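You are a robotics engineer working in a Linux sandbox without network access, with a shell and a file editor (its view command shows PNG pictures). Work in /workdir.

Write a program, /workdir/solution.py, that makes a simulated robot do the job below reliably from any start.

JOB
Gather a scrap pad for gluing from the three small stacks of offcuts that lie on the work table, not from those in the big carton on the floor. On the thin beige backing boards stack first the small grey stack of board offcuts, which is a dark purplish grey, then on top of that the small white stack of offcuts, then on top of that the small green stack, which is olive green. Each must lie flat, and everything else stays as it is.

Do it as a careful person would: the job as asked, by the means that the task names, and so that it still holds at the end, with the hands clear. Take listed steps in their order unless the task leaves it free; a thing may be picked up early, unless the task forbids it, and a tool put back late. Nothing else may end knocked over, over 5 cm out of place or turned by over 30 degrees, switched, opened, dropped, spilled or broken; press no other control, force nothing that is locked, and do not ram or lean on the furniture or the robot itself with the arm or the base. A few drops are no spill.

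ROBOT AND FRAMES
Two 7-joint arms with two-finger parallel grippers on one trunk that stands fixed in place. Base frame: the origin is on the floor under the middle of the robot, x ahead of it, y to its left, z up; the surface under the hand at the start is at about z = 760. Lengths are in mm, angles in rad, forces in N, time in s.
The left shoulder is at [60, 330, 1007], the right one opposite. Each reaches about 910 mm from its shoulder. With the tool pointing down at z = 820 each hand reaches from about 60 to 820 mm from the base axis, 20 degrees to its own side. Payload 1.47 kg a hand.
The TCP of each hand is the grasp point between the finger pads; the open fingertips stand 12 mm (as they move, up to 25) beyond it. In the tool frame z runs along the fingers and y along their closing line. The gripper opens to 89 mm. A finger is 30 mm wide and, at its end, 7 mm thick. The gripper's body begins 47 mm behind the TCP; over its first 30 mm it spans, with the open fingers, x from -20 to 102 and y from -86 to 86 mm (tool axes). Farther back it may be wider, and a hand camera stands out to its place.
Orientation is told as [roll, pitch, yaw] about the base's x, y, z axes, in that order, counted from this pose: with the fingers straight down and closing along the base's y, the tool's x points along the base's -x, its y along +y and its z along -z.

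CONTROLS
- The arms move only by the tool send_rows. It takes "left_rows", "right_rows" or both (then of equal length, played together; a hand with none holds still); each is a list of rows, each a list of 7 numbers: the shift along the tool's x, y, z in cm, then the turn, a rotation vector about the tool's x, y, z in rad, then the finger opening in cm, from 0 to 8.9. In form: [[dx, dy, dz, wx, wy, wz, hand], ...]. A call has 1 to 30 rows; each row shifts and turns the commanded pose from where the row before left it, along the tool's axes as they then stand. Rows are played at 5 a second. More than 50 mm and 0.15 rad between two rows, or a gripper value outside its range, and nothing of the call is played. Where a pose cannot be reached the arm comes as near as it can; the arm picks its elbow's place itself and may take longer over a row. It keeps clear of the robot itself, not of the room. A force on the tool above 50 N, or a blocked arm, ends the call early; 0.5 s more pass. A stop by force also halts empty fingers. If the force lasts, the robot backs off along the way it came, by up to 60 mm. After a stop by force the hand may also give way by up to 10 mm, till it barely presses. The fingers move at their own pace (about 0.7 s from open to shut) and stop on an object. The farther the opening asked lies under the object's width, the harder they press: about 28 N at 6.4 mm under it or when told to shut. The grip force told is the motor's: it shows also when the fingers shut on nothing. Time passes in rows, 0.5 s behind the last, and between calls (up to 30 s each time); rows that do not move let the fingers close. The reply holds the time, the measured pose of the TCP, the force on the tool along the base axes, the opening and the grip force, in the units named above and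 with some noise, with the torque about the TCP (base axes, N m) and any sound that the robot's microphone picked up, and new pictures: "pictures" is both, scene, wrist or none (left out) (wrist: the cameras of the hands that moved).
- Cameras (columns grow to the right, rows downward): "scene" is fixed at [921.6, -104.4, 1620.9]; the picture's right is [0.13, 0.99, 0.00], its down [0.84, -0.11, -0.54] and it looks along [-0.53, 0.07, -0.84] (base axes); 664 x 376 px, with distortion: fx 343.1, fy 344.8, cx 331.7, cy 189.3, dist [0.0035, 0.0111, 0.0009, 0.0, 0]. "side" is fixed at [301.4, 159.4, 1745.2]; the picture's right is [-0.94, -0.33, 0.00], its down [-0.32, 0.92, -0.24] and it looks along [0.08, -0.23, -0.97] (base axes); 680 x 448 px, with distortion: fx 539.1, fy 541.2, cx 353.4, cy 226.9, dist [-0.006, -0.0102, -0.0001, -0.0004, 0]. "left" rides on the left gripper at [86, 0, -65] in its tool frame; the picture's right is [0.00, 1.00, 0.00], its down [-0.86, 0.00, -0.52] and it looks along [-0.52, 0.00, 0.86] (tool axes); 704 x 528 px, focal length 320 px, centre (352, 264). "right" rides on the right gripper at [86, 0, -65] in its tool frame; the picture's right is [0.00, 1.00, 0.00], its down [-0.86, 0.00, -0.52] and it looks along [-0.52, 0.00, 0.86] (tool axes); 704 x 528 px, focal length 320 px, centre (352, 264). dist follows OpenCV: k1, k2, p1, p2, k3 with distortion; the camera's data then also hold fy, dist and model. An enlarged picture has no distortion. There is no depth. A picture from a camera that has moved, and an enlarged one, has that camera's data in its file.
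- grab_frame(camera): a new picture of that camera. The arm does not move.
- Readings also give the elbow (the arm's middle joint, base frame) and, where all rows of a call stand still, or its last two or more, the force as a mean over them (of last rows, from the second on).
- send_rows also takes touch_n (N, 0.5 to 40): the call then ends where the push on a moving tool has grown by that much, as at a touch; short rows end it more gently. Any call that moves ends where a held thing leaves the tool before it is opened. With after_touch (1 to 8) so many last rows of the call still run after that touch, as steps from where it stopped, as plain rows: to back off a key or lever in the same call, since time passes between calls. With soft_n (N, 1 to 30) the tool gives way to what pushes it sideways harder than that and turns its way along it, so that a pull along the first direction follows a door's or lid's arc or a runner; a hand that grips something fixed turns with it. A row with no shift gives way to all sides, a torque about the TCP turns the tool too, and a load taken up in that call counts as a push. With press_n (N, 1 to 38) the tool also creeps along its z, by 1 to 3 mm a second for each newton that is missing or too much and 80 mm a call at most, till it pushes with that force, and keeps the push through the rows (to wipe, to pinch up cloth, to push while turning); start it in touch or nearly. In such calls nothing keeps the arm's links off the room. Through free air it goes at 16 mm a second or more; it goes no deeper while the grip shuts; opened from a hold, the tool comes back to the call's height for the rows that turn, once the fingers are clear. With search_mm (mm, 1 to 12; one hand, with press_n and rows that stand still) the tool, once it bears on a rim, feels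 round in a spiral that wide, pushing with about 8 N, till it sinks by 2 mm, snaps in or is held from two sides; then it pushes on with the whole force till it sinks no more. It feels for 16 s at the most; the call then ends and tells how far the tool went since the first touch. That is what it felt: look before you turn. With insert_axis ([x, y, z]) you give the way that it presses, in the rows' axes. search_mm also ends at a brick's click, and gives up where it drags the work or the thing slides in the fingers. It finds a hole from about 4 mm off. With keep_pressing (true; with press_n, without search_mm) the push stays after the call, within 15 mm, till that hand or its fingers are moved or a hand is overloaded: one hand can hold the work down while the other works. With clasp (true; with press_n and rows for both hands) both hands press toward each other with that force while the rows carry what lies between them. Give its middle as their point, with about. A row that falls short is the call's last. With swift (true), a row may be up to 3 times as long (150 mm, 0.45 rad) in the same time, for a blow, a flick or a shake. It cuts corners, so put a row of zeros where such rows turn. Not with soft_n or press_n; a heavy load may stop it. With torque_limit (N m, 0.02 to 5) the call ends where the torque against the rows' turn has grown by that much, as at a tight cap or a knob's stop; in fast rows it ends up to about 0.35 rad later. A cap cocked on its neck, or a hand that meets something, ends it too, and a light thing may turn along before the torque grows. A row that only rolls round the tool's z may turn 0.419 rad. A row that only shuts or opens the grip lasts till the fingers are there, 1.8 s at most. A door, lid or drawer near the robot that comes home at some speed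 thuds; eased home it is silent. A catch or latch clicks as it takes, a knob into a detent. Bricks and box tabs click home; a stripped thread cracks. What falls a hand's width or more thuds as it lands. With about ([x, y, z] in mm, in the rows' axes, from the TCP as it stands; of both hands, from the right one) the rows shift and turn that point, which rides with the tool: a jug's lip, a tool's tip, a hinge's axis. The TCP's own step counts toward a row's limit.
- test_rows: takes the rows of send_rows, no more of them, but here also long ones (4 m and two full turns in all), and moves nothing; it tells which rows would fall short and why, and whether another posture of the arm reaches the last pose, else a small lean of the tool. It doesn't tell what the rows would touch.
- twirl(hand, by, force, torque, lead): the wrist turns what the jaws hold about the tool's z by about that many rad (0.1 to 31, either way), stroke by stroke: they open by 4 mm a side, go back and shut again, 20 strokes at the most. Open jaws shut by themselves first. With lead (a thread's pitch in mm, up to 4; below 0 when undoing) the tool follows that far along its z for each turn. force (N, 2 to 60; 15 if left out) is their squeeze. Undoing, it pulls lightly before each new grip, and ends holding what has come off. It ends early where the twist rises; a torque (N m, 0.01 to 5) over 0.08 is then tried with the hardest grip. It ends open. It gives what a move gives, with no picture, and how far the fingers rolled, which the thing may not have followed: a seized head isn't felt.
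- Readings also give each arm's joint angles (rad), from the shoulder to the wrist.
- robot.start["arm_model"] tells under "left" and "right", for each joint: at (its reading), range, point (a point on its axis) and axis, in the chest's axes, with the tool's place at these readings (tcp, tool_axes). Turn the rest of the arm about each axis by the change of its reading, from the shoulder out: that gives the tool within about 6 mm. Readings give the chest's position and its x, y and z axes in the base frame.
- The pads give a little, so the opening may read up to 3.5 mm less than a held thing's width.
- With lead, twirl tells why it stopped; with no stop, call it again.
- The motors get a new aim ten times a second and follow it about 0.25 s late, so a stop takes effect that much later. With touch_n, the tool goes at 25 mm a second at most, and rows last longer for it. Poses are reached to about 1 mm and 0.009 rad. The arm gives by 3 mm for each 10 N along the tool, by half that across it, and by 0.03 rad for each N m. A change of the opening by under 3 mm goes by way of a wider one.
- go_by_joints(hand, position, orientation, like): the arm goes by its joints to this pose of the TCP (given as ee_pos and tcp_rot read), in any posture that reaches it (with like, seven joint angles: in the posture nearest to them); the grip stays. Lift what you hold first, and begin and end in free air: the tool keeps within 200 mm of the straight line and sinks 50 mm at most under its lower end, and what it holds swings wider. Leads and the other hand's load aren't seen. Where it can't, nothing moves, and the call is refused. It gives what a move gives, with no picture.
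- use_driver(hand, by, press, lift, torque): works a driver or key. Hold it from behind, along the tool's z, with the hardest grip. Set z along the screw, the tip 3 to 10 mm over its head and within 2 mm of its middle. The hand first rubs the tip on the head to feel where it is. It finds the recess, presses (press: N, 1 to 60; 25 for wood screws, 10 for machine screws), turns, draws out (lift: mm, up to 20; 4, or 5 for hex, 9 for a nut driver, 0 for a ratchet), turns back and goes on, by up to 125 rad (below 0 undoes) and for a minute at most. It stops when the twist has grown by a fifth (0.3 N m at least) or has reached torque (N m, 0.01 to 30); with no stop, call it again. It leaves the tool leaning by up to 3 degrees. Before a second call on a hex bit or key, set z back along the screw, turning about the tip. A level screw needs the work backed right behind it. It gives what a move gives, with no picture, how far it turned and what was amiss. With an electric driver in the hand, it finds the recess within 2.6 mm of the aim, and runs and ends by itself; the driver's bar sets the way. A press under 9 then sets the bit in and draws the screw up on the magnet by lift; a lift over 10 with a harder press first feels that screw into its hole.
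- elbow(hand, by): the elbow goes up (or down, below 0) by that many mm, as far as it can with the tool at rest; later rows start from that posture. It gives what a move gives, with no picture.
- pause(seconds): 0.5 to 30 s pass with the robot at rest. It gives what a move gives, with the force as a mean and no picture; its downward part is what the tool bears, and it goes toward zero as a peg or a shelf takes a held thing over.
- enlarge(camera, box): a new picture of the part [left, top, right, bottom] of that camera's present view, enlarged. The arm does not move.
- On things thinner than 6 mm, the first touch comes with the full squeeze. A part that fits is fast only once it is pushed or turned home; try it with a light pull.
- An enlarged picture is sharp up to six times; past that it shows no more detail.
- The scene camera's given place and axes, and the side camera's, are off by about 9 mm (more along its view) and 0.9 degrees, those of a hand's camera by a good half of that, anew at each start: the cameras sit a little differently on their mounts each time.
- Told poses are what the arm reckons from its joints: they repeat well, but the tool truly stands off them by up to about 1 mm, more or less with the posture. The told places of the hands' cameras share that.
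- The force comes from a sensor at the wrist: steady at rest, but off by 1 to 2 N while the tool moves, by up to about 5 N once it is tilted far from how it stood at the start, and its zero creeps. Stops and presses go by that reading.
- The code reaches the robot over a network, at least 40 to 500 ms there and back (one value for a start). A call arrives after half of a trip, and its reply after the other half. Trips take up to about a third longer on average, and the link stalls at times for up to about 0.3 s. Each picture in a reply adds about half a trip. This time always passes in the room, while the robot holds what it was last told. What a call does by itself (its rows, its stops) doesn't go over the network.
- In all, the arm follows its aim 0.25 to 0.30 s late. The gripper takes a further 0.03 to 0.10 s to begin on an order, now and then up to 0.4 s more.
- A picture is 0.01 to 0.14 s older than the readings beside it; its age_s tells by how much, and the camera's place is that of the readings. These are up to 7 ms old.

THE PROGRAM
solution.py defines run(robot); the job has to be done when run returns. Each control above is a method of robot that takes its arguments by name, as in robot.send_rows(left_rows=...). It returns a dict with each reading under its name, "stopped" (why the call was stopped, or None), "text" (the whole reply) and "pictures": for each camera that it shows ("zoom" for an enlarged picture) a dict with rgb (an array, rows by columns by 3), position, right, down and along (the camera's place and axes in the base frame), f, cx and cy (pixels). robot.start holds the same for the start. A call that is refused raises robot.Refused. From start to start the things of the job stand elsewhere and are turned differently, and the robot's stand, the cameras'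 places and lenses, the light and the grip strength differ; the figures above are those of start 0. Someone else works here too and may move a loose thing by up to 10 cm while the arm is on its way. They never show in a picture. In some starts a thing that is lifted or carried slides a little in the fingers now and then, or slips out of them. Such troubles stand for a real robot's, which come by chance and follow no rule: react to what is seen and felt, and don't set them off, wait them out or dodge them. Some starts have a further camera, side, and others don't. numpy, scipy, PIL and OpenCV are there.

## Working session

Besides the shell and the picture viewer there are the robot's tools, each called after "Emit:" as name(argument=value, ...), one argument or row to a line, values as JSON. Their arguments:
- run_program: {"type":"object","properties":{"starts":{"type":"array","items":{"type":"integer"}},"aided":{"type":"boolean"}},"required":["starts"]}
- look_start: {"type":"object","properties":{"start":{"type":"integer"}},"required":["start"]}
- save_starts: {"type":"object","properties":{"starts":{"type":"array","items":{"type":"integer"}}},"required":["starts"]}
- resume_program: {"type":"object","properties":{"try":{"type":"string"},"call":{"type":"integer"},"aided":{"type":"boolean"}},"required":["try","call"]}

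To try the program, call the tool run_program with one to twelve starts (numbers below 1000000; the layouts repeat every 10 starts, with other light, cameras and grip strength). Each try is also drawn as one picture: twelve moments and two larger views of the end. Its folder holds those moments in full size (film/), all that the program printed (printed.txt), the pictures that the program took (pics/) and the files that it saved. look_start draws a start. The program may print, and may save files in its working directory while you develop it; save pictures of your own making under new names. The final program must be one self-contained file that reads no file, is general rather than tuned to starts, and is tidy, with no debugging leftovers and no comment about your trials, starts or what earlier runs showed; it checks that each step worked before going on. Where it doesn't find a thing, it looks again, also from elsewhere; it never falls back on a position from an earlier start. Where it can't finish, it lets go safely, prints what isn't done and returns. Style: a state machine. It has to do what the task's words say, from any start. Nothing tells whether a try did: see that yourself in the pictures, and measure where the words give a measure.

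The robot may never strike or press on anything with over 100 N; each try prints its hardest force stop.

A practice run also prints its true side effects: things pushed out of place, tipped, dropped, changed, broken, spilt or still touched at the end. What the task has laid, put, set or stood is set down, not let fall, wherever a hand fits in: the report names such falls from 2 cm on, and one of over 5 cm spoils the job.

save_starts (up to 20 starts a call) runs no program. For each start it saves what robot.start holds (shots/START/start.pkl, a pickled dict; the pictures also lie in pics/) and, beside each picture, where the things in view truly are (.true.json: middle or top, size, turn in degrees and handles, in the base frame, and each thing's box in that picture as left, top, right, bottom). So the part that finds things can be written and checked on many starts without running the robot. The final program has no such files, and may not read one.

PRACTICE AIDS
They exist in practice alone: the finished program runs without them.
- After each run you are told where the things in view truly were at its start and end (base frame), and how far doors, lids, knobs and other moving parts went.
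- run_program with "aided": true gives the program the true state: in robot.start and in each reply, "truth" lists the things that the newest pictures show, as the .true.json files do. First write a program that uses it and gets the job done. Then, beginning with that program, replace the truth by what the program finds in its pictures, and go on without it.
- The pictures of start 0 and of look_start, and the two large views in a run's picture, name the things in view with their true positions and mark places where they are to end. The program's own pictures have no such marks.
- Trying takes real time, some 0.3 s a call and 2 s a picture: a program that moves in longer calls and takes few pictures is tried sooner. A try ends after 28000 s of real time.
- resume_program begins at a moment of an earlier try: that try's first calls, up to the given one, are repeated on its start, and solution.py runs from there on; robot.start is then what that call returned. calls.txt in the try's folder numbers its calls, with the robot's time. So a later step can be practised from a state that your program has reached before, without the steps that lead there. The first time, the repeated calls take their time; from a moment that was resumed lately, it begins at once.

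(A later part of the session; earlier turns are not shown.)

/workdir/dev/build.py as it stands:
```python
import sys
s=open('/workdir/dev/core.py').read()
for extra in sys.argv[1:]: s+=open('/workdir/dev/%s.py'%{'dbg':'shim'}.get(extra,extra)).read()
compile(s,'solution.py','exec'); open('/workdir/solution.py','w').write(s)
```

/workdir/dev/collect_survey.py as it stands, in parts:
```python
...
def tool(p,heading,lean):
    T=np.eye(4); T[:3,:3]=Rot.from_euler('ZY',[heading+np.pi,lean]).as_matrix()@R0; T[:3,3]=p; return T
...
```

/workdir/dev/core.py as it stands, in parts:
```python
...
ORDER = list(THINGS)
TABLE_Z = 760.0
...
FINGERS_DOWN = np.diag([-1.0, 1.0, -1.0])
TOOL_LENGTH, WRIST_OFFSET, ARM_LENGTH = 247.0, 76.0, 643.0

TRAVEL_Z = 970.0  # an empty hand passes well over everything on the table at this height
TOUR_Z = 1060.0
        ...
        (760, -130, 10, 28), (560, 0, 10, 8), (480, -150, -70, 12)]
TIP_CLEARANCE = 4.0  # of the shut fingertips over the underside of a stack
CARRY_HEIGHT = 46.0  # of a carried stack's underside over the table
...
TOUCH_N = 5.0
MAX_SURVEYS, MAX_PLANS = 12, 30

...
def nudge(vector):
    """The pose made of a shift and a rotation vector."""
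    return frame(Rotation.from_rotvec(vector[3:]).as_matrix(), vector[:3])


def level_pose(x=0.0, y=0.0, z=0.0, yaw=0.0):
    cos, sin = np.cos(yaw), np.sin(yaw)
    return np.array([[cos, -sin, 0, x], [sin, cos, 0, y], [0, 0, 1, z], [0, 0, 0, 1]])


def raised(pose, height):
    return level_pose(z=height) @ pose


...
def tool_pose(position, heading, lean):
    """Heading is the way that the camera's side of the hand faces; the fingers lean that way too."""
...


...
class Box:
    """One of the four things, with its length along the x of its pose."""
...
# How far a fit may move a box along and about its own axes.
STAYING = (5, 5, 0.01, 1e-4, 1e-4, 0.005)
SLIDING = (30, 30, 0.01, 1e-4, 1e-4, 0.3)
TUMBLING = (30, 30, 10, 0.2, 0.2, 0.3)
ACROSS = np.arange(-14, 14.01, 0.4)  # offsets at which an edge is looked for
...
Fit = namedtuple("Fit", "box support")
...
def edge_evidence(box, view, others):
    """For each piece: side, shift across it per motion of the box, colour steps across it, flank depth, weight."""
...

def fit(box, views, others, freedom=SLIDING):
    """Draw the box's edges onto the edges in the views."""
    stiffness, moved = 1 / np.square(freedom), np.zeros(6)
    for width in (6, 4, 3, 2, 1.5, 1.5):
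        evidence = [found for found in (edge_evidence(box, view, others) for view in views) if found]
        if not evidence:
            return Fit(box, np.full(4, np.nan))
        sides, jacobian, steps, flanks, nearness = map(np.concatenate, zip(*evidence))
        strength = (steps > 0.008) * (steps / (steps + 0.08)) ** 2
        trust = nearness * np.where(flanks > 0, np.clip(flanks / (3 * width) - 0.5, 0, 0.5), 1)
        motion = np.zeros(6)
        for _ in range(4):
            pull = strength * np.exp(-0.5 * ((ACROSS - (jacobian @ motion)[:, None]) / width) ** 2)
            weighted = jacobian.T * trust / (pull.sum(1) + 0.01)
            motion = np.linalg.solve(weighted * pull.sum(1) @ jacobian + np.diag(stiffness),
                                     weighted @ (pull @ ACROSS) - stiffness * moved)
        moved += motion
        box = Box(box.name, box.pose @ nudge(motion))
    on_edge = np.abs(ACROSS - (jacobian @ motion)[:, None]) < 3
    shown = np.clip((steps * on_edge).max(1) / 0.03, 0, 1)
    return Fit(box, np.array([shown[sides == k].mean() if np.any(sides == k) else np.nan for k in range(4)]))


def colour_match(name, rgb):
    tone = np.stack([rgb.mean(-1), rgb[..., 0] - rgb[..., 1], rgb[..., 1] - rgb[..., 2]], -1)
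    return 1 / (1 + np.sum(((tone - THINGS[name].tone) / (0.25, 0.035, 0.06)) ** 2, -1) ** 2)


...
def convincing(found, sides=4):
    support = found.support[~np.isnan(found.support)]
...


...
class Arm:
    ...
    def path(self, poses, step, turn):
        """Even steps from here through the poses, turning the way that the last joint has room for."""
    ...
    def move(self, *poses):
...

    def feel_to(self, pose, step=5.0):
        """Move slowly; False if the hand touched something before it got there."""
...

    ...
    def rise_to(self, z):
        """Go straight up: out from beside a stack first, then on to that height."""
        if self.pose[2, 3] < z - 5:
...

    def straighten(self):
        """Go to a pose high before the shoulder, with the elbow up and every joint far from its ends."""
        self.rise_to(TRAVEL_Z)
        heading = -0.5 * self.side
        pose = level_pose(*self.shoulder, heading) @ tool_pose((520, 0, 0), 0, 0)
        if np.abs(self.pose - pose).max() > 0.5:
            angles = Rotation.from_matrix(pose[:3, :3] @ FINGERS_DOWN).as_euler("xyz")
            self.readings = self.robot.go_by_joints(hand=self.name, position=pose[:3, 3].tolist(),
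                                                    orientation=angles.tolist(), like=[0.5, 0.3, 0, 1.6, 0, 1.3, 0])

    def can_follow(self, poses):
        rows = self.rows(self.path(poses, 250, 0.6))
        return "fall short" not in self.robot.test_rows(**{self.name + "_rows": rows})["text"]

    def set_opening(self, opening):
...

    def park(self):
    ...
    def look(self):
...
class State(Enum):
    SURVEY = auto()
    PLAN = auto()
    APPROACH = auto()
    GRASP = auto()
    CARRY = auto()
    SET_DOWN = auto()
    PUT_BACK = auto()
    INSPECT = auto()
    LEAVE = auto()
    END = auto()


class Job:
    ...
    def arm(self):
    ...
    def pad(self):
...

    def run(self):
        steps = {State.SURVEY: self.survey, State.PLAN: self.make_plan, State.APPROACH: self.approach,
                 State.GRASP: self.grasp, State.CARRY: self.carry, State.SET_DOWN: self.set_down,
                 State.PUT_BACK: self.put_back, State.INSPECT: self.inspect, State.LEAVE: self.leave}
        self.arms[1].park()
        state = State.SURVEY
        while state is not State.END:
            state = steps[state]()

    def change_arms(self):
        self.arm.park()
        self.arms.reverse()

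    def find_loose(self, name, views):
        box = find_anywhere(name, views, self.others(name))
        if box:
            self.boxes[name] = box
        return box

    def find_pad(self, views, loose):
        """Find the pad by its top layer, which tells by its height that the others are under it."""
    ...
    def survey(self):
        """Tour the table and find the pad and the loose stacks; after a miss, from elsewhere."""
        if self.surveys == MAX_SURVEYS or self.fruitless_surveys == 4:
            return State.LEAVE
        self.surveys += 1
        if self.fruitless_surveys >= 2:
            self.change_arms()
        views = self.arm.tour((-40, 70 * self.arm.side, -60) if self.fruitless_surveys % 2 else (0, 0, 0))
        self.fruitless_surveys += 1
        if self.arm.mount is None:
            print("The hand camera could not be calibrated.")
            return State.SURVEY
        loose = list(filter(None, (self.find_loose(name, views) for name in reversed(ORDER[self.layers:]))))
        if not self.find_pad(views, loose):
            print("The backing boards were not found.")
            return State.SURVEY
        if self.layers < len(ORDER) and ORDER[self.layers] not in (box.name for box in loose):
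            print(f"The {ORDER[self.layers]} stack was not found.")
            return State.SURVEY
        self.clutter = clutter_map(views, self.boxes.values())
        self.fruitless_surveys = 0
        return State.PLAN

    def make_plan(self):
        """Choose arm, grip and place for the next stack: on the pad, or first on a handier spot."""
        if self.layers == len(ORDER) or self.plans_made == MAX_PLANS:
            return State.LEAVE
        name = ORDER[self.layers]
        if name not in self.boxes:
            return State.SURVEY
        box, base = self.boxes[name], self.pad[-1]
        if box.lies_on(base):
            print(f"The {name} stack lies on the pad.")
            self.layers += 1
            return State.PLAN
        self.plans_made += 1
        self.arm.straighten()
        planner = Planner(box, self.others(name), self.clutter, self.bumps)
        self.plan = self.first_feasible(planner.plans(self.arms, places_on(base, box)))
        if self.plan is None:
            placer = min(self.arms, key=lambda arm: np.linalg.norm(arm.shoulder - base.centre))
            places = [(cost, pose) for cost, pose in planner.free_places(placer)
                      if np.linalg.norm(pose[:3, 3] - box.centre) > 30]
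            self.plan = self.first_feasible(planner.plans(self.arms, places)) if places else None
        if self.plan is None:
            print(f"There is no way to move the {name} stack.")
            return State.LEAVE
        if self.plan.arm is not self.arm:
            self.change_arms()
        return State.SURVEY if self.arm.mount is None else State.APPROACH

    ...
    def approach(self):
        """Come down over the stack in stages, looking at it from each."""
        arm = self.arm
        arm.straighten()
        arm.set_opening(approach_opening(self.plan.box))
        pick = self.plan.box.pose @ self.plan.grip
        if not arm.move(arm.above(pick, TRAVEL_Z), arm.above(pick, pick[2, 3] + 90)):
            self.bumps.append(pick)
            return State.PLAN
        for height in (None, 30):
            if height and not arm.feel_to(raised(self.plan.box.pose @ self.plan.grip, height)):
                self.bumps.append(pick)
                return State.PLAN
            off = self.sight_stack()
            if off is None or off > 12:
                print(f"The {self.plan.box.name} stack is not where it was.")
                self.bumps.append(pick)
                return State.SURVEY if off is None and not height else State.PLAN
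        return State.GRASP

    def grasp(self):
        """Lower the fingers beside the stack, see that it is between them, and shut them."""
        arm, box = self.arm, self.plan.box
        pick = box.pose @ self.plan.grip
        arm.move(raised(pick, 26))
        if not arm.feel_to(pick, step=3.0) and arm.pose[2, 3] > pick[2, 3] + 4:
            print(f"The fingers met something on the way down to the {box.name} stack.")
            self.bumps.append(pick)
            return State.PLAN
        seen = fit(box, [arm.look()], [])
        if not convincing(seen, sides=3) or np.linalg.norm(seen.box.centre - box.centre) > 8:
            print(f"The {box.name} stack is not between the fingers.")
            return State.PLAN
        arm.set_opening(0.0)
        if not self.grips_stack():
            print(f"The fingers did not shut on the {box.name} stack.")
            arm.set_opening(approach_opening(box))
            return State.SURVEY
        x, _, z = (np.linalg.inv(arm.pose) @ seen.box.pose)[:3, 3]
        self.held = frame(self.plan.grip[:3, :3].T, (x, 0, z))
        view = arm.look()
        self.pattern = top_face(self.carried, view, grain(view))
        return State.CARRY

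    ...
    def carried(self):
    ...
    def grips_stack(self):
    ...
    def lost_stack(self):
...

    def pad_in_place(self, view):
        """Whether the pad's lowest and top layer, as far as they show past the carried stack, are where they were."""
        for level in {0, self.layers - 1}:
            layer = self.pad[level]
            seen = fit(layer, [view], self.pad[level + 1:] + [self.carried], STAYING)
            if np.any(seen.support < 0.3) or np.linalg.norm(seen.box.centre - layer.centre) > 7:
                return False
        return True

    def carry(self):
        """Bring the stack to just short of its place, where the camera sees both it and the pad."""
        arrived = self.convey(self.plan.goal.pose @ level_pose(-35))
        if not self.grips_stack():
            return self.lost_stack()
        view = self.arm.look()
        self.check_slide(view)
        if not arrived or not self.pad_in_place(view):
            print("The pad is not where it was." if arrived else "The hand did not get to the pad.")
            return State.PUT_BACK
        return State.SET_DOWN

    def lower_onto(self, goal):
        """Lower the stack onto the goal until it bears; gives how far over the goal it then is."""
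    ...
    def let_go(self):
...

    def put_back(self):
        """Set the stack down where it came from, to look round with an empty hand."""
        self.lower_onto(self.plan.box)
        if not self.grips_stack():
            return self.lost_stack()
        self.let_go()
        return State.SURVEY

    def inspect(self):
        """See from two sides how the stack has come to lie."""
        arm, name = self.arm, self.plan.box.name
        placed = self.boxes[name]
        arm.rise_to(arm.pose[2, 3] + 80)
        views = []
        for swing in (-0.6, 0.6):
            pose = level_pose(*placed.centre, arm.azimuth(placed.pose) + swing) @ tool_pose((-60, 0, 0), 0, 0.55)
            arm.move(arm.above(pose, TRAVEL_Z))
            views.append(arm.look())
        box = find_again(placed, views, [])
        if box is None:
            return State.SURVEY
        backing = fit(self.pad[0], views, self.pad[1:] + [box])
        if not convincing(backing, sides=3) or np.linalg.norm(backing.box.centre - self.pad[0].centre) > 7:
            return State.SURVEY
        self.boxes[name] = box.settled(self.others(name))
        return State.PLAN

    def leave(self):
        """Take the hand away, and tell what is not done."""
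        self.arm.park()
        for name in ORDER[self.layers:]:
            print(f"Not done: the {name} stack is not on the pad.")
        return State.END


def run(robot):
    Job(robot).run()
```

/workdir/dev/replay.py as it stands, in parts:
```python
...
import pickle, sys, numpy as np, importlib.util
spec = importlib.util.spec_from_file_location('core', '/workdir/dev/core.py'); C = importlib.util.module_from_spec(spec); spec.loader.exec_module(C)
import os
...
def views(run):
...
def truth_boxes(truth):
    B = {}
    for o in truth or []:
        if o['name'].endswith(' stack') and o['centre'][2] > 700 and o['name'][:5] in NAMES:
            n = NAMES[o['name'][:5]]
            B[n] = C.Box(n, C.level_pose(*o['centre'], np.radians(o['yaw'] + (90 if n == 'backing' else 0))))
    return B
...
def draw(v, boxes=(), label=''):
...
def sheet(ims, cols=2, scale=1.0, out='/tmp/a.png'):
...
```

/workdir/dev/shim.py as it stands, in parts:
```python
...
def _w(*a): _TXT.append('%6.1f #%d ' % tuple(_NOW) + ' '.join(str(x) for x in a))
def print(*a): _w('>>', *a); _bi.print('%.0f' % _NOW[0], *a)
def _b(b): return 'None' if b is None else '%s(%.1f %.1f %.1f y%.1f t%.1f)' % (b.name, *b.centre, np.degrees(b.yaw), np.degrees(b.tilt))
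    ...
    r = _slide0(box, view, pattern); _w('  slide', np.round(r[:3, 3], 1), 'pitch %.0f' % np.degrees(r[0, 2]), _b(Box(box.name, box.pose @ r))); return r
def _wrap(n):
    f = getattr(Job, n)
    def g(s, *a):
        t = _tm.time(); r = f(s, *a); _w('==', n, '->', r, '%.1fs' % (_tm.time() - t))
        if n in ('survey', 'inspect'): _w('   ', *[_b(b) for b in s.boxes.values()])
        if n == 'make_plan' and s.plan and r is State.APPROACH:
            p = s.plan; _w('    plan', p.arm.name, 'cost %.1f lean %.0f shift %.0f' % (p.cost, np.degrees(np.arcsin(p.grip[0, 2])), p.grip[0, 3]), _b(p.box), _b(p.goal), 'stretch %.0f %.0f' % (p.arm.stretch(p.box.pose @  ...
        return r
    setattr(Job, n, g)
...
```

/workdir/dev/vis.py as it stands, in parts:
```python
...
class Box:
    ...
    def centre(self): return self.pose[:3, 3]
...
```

```bash
cd /workdir; python3 - <<'EOF'
s=open('dev/core.py').read()
def rep(a,b,n=1):
    global s
    assert s.count(a)>=1, a
    assert n==0 or s.count(a)==n, (s.count(a),a)
    s=s.replace(a,b)
def between(a,b,new):
    global s
    i=s.index(a); j=s.index(b,i); s=s[:i]+new+s[j:]
rep("STAYING = (5, 5, 0.01, 1e-4, 1e-4, 0.005)\n","")
rep("TIP_CLEARANCE = 4.0","TIP_CLEARANCE = 3.0")
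rep("MAX_SURVEYS, MAX_PLANS = 12, 30","MAX_SURVEYS, MAX_PLANS = 20, 40")
between("def fit(box, views","def colour_match",'''def evidence_in(views, box, others):
    evidence = [found for found in (edge_evidence(box, view, others) for view in views) if found]
    return list(map(np.concatenate, zip(*evidence)))


def as_seen(box, views, others, slack=3.0):
    """The box where it is, with the support that the views give its sides."""
    evidence = evidence_in(views, box, others)
    support = np.full(4, np.nan)
    if evidence:
        sides, _, steps, _, _ = evidence
        shown = np.clip(steps[:, np.abs(ACROSS) < slack].max(1) / 0.03, 0, 1)
        for side in set(sides):
            support[side] = shown[sides == side].mean()
    return Fit(box, support)


def fit(box, views, others, freedom=SLIDING):
    """Draw the box's edges onto the edges in the views."""
    stiffness, moved = 1 / np.square(freedom), np.zeros(6)
    for width in (6, 4, 3, 2, 1.5):
        evidence = evidence_in(views, box, others)
        if not evidence:
            break
        _, jacobian, steps, flanks, nearness = evidence
        strength = (steps > 0.008) * (steps / (steps + 0.08)) ** 2
        trust = nearness * np.where(flanks > 0, np.clip(flanks / (3 * width) - 0.5, 0, 0.5), 1)
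        motion = np.zeros(6)
        for _ in range(5):
            pull = strength * np.exp(-0.5 * ((ACROSS - (jacobian @ motion)[:, None]) / width) ** 2)
            weighted = jacobian.T * trust / (pull.sum(1) + 0.01)
            motion = np.linalg.solve(weighted * pull.sum(1) @ jacobian + np.diag(stiffness),
                                     weighted @ (pull @ ACROSS) - stiffness * moved)
        moved += motion
        box = Box(box.name, box.pose @ nudge(motion))
    return as_seen(box, views, others)


''')
between("    def straighten","    def can_follow",'''    def straighten(self):
        """Go to a pose high before the shoulder, with the elbow up and every joint far from its ends."""
        self.rise_to(TRAVEL_Z)
        pose = level_pose(*self.shoulder, -0.5 * self.side) @ tool_pose((520, 0, 0), 0, 0)
        angles = Rotation.from_matrix(pose[:3, :3] @ FINGERS_DOWN).as_euler("xyz")
        try:
            self.readings = self.robot.go_by_joints(hand=self.name, position=pose[:3, 3].tolist(),
                                                    orientation=angles.tolist(), like=ELBOW_UP)
        except self.robot.Refused:
            self.move(pose)

''')
rep("TOOL_LENGTH, WRIST_OFFSET, ARM_LENGTH = 247.0, 76.0, 643.0\n","TOOL_LENGTH, WRIST_OFFSET, ARM_LENGTH = 247.0, 76.0, 643.0\nELBOW_UP = [0.5, 0.2, 0.0, 1.7, 0.0, 1.2, 0.0]  # joint angles of either arm\n")
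rep('''            self.change_arms()
        return State.SURVEY if self.arm.mount is None else State.APPROACH
''','''            self.change_arms()
            return State.SURVEY if self.arm.mount is None else State.PLAN
        return State.APPROACH
''')
rep('''        arm.straighten()
        arm.set_opening(approach''','''        arm.set_opening(approach''')
between("        seen = fit(box, [arm.look()], [])","        arm.set_opening(0.0)",'''        if not convincing(as_seen(box, [arm.look()], [], slack=5), sides=2):
            print(f"The {box.name} stack is not between the fingers.")
            self.bumps.append(pick)
            return State.PLAN
''')
rep("@ seen.box.pose)[:3, 3]","@ box.pose)[:3, 3]")
between("    def pad_in_place","    def carry",'''    def pad_in_place(self, view):
        """Whether the edges of the pad that should show past the carried stack do so."""
        pile = self.pad + [self.carried]
        return not any(np.any(as_seen(layer, [view], pile[level + 1:], slack=5).support < 0.3)
                       for level, layer in enumerate(self.pad))

''')
between("    def put_back","    def inspect",'''    def put_back(self):
        """Set the stack down where it came from, or else where it is, to look round with an empty hand."""
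        if self.lower_onto(self.plan.box) > 10 and self.grips_stack():
            self.arm.feel_to(raised(self.arm.pose, TABLE_Z - 5 - self.carried.bottom), step=3.0)
        if not self.grips_stack():
            return self.lost_stack()
        self.let_go()
        return State.SURVEY

''')
between("    def leave","def run(robot)",'''    def leave(self):
        """Take the hand away, empty."""
        if self.held is not None:
            self.put_back()
        self.arm.park()
        return State.END


''')
between("    def run(self):","    def change_arms",'''    def run(self):
        steps = {State.START: self.start, State.SURVEY: self.survey, State.PLAN: self.make_plan,
                 State.APPROACH: self.approach, State.GRASP: self.grasp, State.CARRY: self.carry,
                 State.SET_DOWN: self.set_down, State.PUT_BACK: self.put_back, State.INSPECT: self.inspect,
                 State.LEAVE: self.leave}
        state = State.START
        while state is not State.END:
            try:
                state = steps[state]()
            except self.arm.robot.Refused as refusal:
                print(f"The robot refused a call: {refusal}")
                state = State.END if state is State.LEAVE else State.LEAVE
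        for name in ORDER[self.layers:]:
            print(f"Not done: the {name} stack is not on the pad.")

    def start(self):
        self.arms[1].park()
        return State.SURVEY

''')
rep("    SURVEY = auto()\n","    START = auto()\n    SURVEY = auto()\n")
open('dev/core.py','w').write(s)
t=open('dev/shim.py').read()
t=t.replace("def _wrap(n):","""_seen0 = as_seen
def as_seen(box, views, others, slack=3.0):
    r = _seen0(box, views, others, slack)
    if slack != 3.0: _w('  seen', _b(box), np.round(r.support, 2))
    return r
def _wrap(n):""")
open('dev/shim.py','w').write(t)
EOF
python3 dev/build.py dbg
python3 - <<'EOF'
import sys; sys.path.insert(0,'/workdir/dev')
from replay import *
rng=np.random.default_rng(0)
worst=[];det=[];G=[]
for run in ('005_start30','005_start31','005_start32','006_start32','006_start33','006_start34','006_start35'):
    V=views(run)
    for i,v in V.items():
        B=truth_boxes(v.truth)
        if v.opening>82 and v.tool[2,3]<795:
            b=min((b for b in B.values() if b.name!='backing'),key=lambda b:np.linalg.norm(b.centre-v.tool[:3,3]))
            ok=[C.convincing(C.as_seen(C.Box(b.name,b.pose@C.level_pose(*rng.normal(0,1.2,2))),[v],[],5),2) for _ in range(6)]
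            bad=[C.convincing(C.as_seen(C.Box(b.name,b.pose@C.level_pose(dx,dy)),[v],[],5),2) for dx,dy in ((15,0),(-15,0),(30,0),(-30,0),(60,0),(-60,0))]
            G.append((b.name[:3],sum(ok),''.join('X' if x else '.' for x in bad)))
        if v.opening>82 or v.opening<60: continue
        if 'backing' not in B or np.linalg.norm(B['backing'].centre[:2]-v.tool[:2,3])>90: continue
        L=sorted([b for b in B.values() if np.linalg.norm(b.centre[:2]-B['backing'].centre[:2])<60],key=lambda b:b.centre[2]+C.ORDER.index(b.name)*100)
        def check(L):
            return min(np.nanmin(np.r_[C.as_seen(L[k],[v],L[k+1:],5).support,1]) for k in range(len(L)-1))
        worst.append(min(check([C.Box(b.name,b.pose@C.level_pose(*rng.normal(0,1.2,2))) for b in L]) for _ in range(5)))
        d=[]
        for a in np.arange(8)*np.pi/4:
            r=rng.uniform(25,60); sh=C.level_pose(r*np.cos(a),r*np.sin(a))
            d.append(check([C.Box(b.name,sh@b.pose) for b in L[:-1]]+L[-1:])<0.3)
        det.append(int(sum(d)))
print(np.round(worst,2).tolist()); print(det); print([(a,int(b),c) for a,b,c in G])
EOF
```

```text
[0.98, 1.0, 1.0, 1.0, 1.0, 1.0, 1.0, 1.0, 1.0, 1.0, 1.0, 0.86, 1.0, 1.0, 1.0, 0.84, 0.94, 1.0, 1.0, 1.0, 0.86, 0.87, 0.87, 0.85, 0.9, 0.88, 0.97, 0.85, 0.96, 1.0, 0.92, 0.87, 1.0, 1.0, 0.83, 1.0, 0.88, 0.82, 1.0, 1.0, 1.0, 1.0, 0.83, 1.0, 1.0, 1.0, 1.0, 1.0, 1.0, 1.0, 0.18, 0.52, 0.84, 1.0, 0.85, 0.86, 0.96, 0.97, 0.8, 0.79, 0.99, 1.0, 1.0, 1.0, 1.0, 0.99, 1.0, 1.0, 1.0, 1.0, 1.0, 1.0, 1.0, 1.0, 1.0, 1.0, 1.0, 0.95, 1.0]
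[7, 6, 6, 8, 7, 8, 7, 6, 6, 6, 5, 5, 7, 7, 7, 7, 5, 6, 7, 7, 8, 8, 7, 7, 7, 6, 7, 6, 7, 6, 7, 7, 6, 7, 6, 7, 8, 7, 6, 7, 6, 6, 8, 7, 6, 6, 5, 6, 6, 7, 5, 6, 7, 6, 5, 8, 6, 7, 7, 6, 7, 6, 4, 6, 7, 7, 7, 6, 7, 6, 7, 7, 7, 8, 7, 7, 8, 8, 6]
[('gre', 6, '......'), ('gre', 6, '.X...X'), ('whi', 6, '....X.'), ('gre', 1, '......'), ('gre', 6, '....X.'), ('whi', 6, '....X.'), ('gre', 0, '......'), ('gre', 6, '......'), ('whi', 6, '......'), ('whi', 6, '......'), ('whi', 6, '......'), ('whi', 6, '......'), ('whi', 6, '......'), ('whi', 6, '......'), ('whi', 6, '......'), ('gre', 6, '......'), ('gre', 6, '......'), ('gre', 6, '......'), ('gre', 6, '......'), ('gre', 6, '......'), ('gre', 6, '......'), ('whi', 6, 'X.X...'), ('gre', 0, '......'), ('gre', 6, '....X.'), ('whi', 6, '......'), ('gre', 1, '......'), ('gre', 6, '......'), ('gre', 6, '......'), ('whi', 6, '......'), ('whi', 6, '......'), ('whi', 6, '......'), ('gre', 0, '......'), ('gre', 6, '......'), ('whi', 6, '......'), ('gre', 2, '......'), ('gre', 2, '......')]
```

```bash
cd /workdir; python3 - <<'EOF'
import sys; sys.path.insert(0,'/workdir/dev')
from replay import *
ims=[]
for run in ('005_start30','005_start31','006_start32','006_start33','006_start34','006_start35'):
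    V=views(run)
    for i,v in V.items():
        B=truth_boxes(v.truth)
        if v.opening>86 and v.tool[2,3]<795:
            b=B['green']; f=C.as_seen(b,[v],[],5); print(run,i,f.support.round(2), [int((C.evidence_in([v],b,[])[0]==k).sum()) for k in range(4)])
            im=draw(v,[(b,(255,0,0))],str(i)); im[v.clear==0]//=2; ims.append(im)
sheet(ims[:6],3,0.75)
EOF
```

```text
005_start30 130 [ nan  nan 1.   0.21] [0, 0, 4, 8]
005_start31 81 [ nan  nan 0.74 0.12] [0, 0, 4, 4]
006_start32 295 [ nan  nan  nan 0.31] [0, 0, 0, 4]
006_start33 79 [nan nan 1.  0.2] [0, 0, 4, 8]
006_start34 174 [ nan  nan 0.13 1.  ] [0, 0, 4, 4]
006_start35 80 [ nan  nan 0.64 1.  ] [0, 0, 8, 4]
006_start35 90 [ nan  nan 0.64 1.  ] [0, 0, 8, 4]
```

View /tmp/a.png

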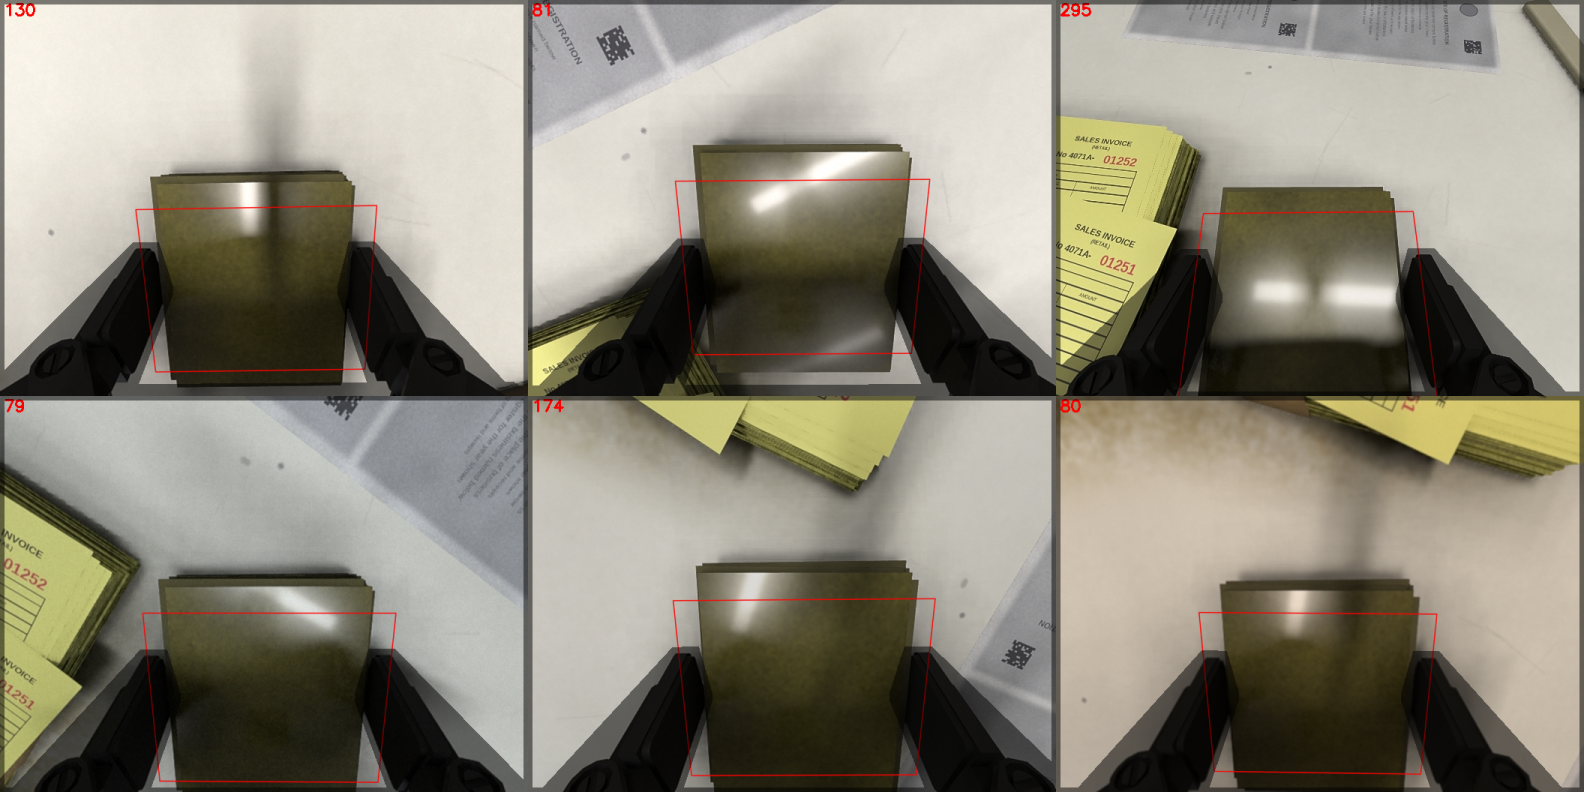

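```bash
cd /workdir; sed -i "s/(90 if n == 'backing' else 0)/(90 if o['size'][1] > o['size'][0] else 0)/" dev/replay.py
cat > dev/chk.py <<'EOF'
import sys; sys.path.insert(0,'/workdir/dev')
from replay import *
rng=np.random.default_rng(0)
worst=[];G=[]
for run in sys.argv[1:]:
    V=views(run)
    for i,v in V.items():
        B=truth_boxes(v.truth)
        if v.opening>82 and v.tool[2,3]<795:
            b=min((b for b in B.values() if b.name!='backing'),key=lambda b:np.linalg.norm(b.centre-v.tool[:3,3]))
            ok=[C.convincing(C.as_seen(C.Box(b.name,b.pose@C.level_pose(*rng.normal(0,1.2,2))),[v],[],5),2) for _ in range(6)]
            if sum(ok)<6: print(run,i,b.name,sum(ok),C.as_seen(b,[v],[],5).support)
        if v.opening>82 or v.opening<60: continue
        if 'backing' not in B or np.linalg.norm(B['backing'].centre[:2]-v.tool[:2,3])>90: continue
        L=sorted([b for b in B.values() if np.linalg.norm(b.centre[:2]-B['backing'].centre[:2])<60],key=lambda b:b.centre[2]+C.ORDER.index(b.name)*100)
        def check(L):
            return min(np.nanmin(np.r_[C.as_seen(L[k],[v],L[k+1:],5).support,1]) for k in range(len(L)-1))
        worst.append(min(check([C.Box(b.name,b.pose@C.level_pose(*rng.normal(0,1.2,2))) for b in L]) for _ in range(5)))
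print(np.sort(np.round(worst,2))[:10])
EOF
python3 dev/chk.py 005_start30 005_start31 005_start32 006_start32 006_start33 006_start34 006_start35
```

```text
006_start33 79 green 5 [nan  1. nan  1.]
[0.77 0.81 0.81 0.82 0.82 0.83 0.83 0.85 0.85 0.85]
```

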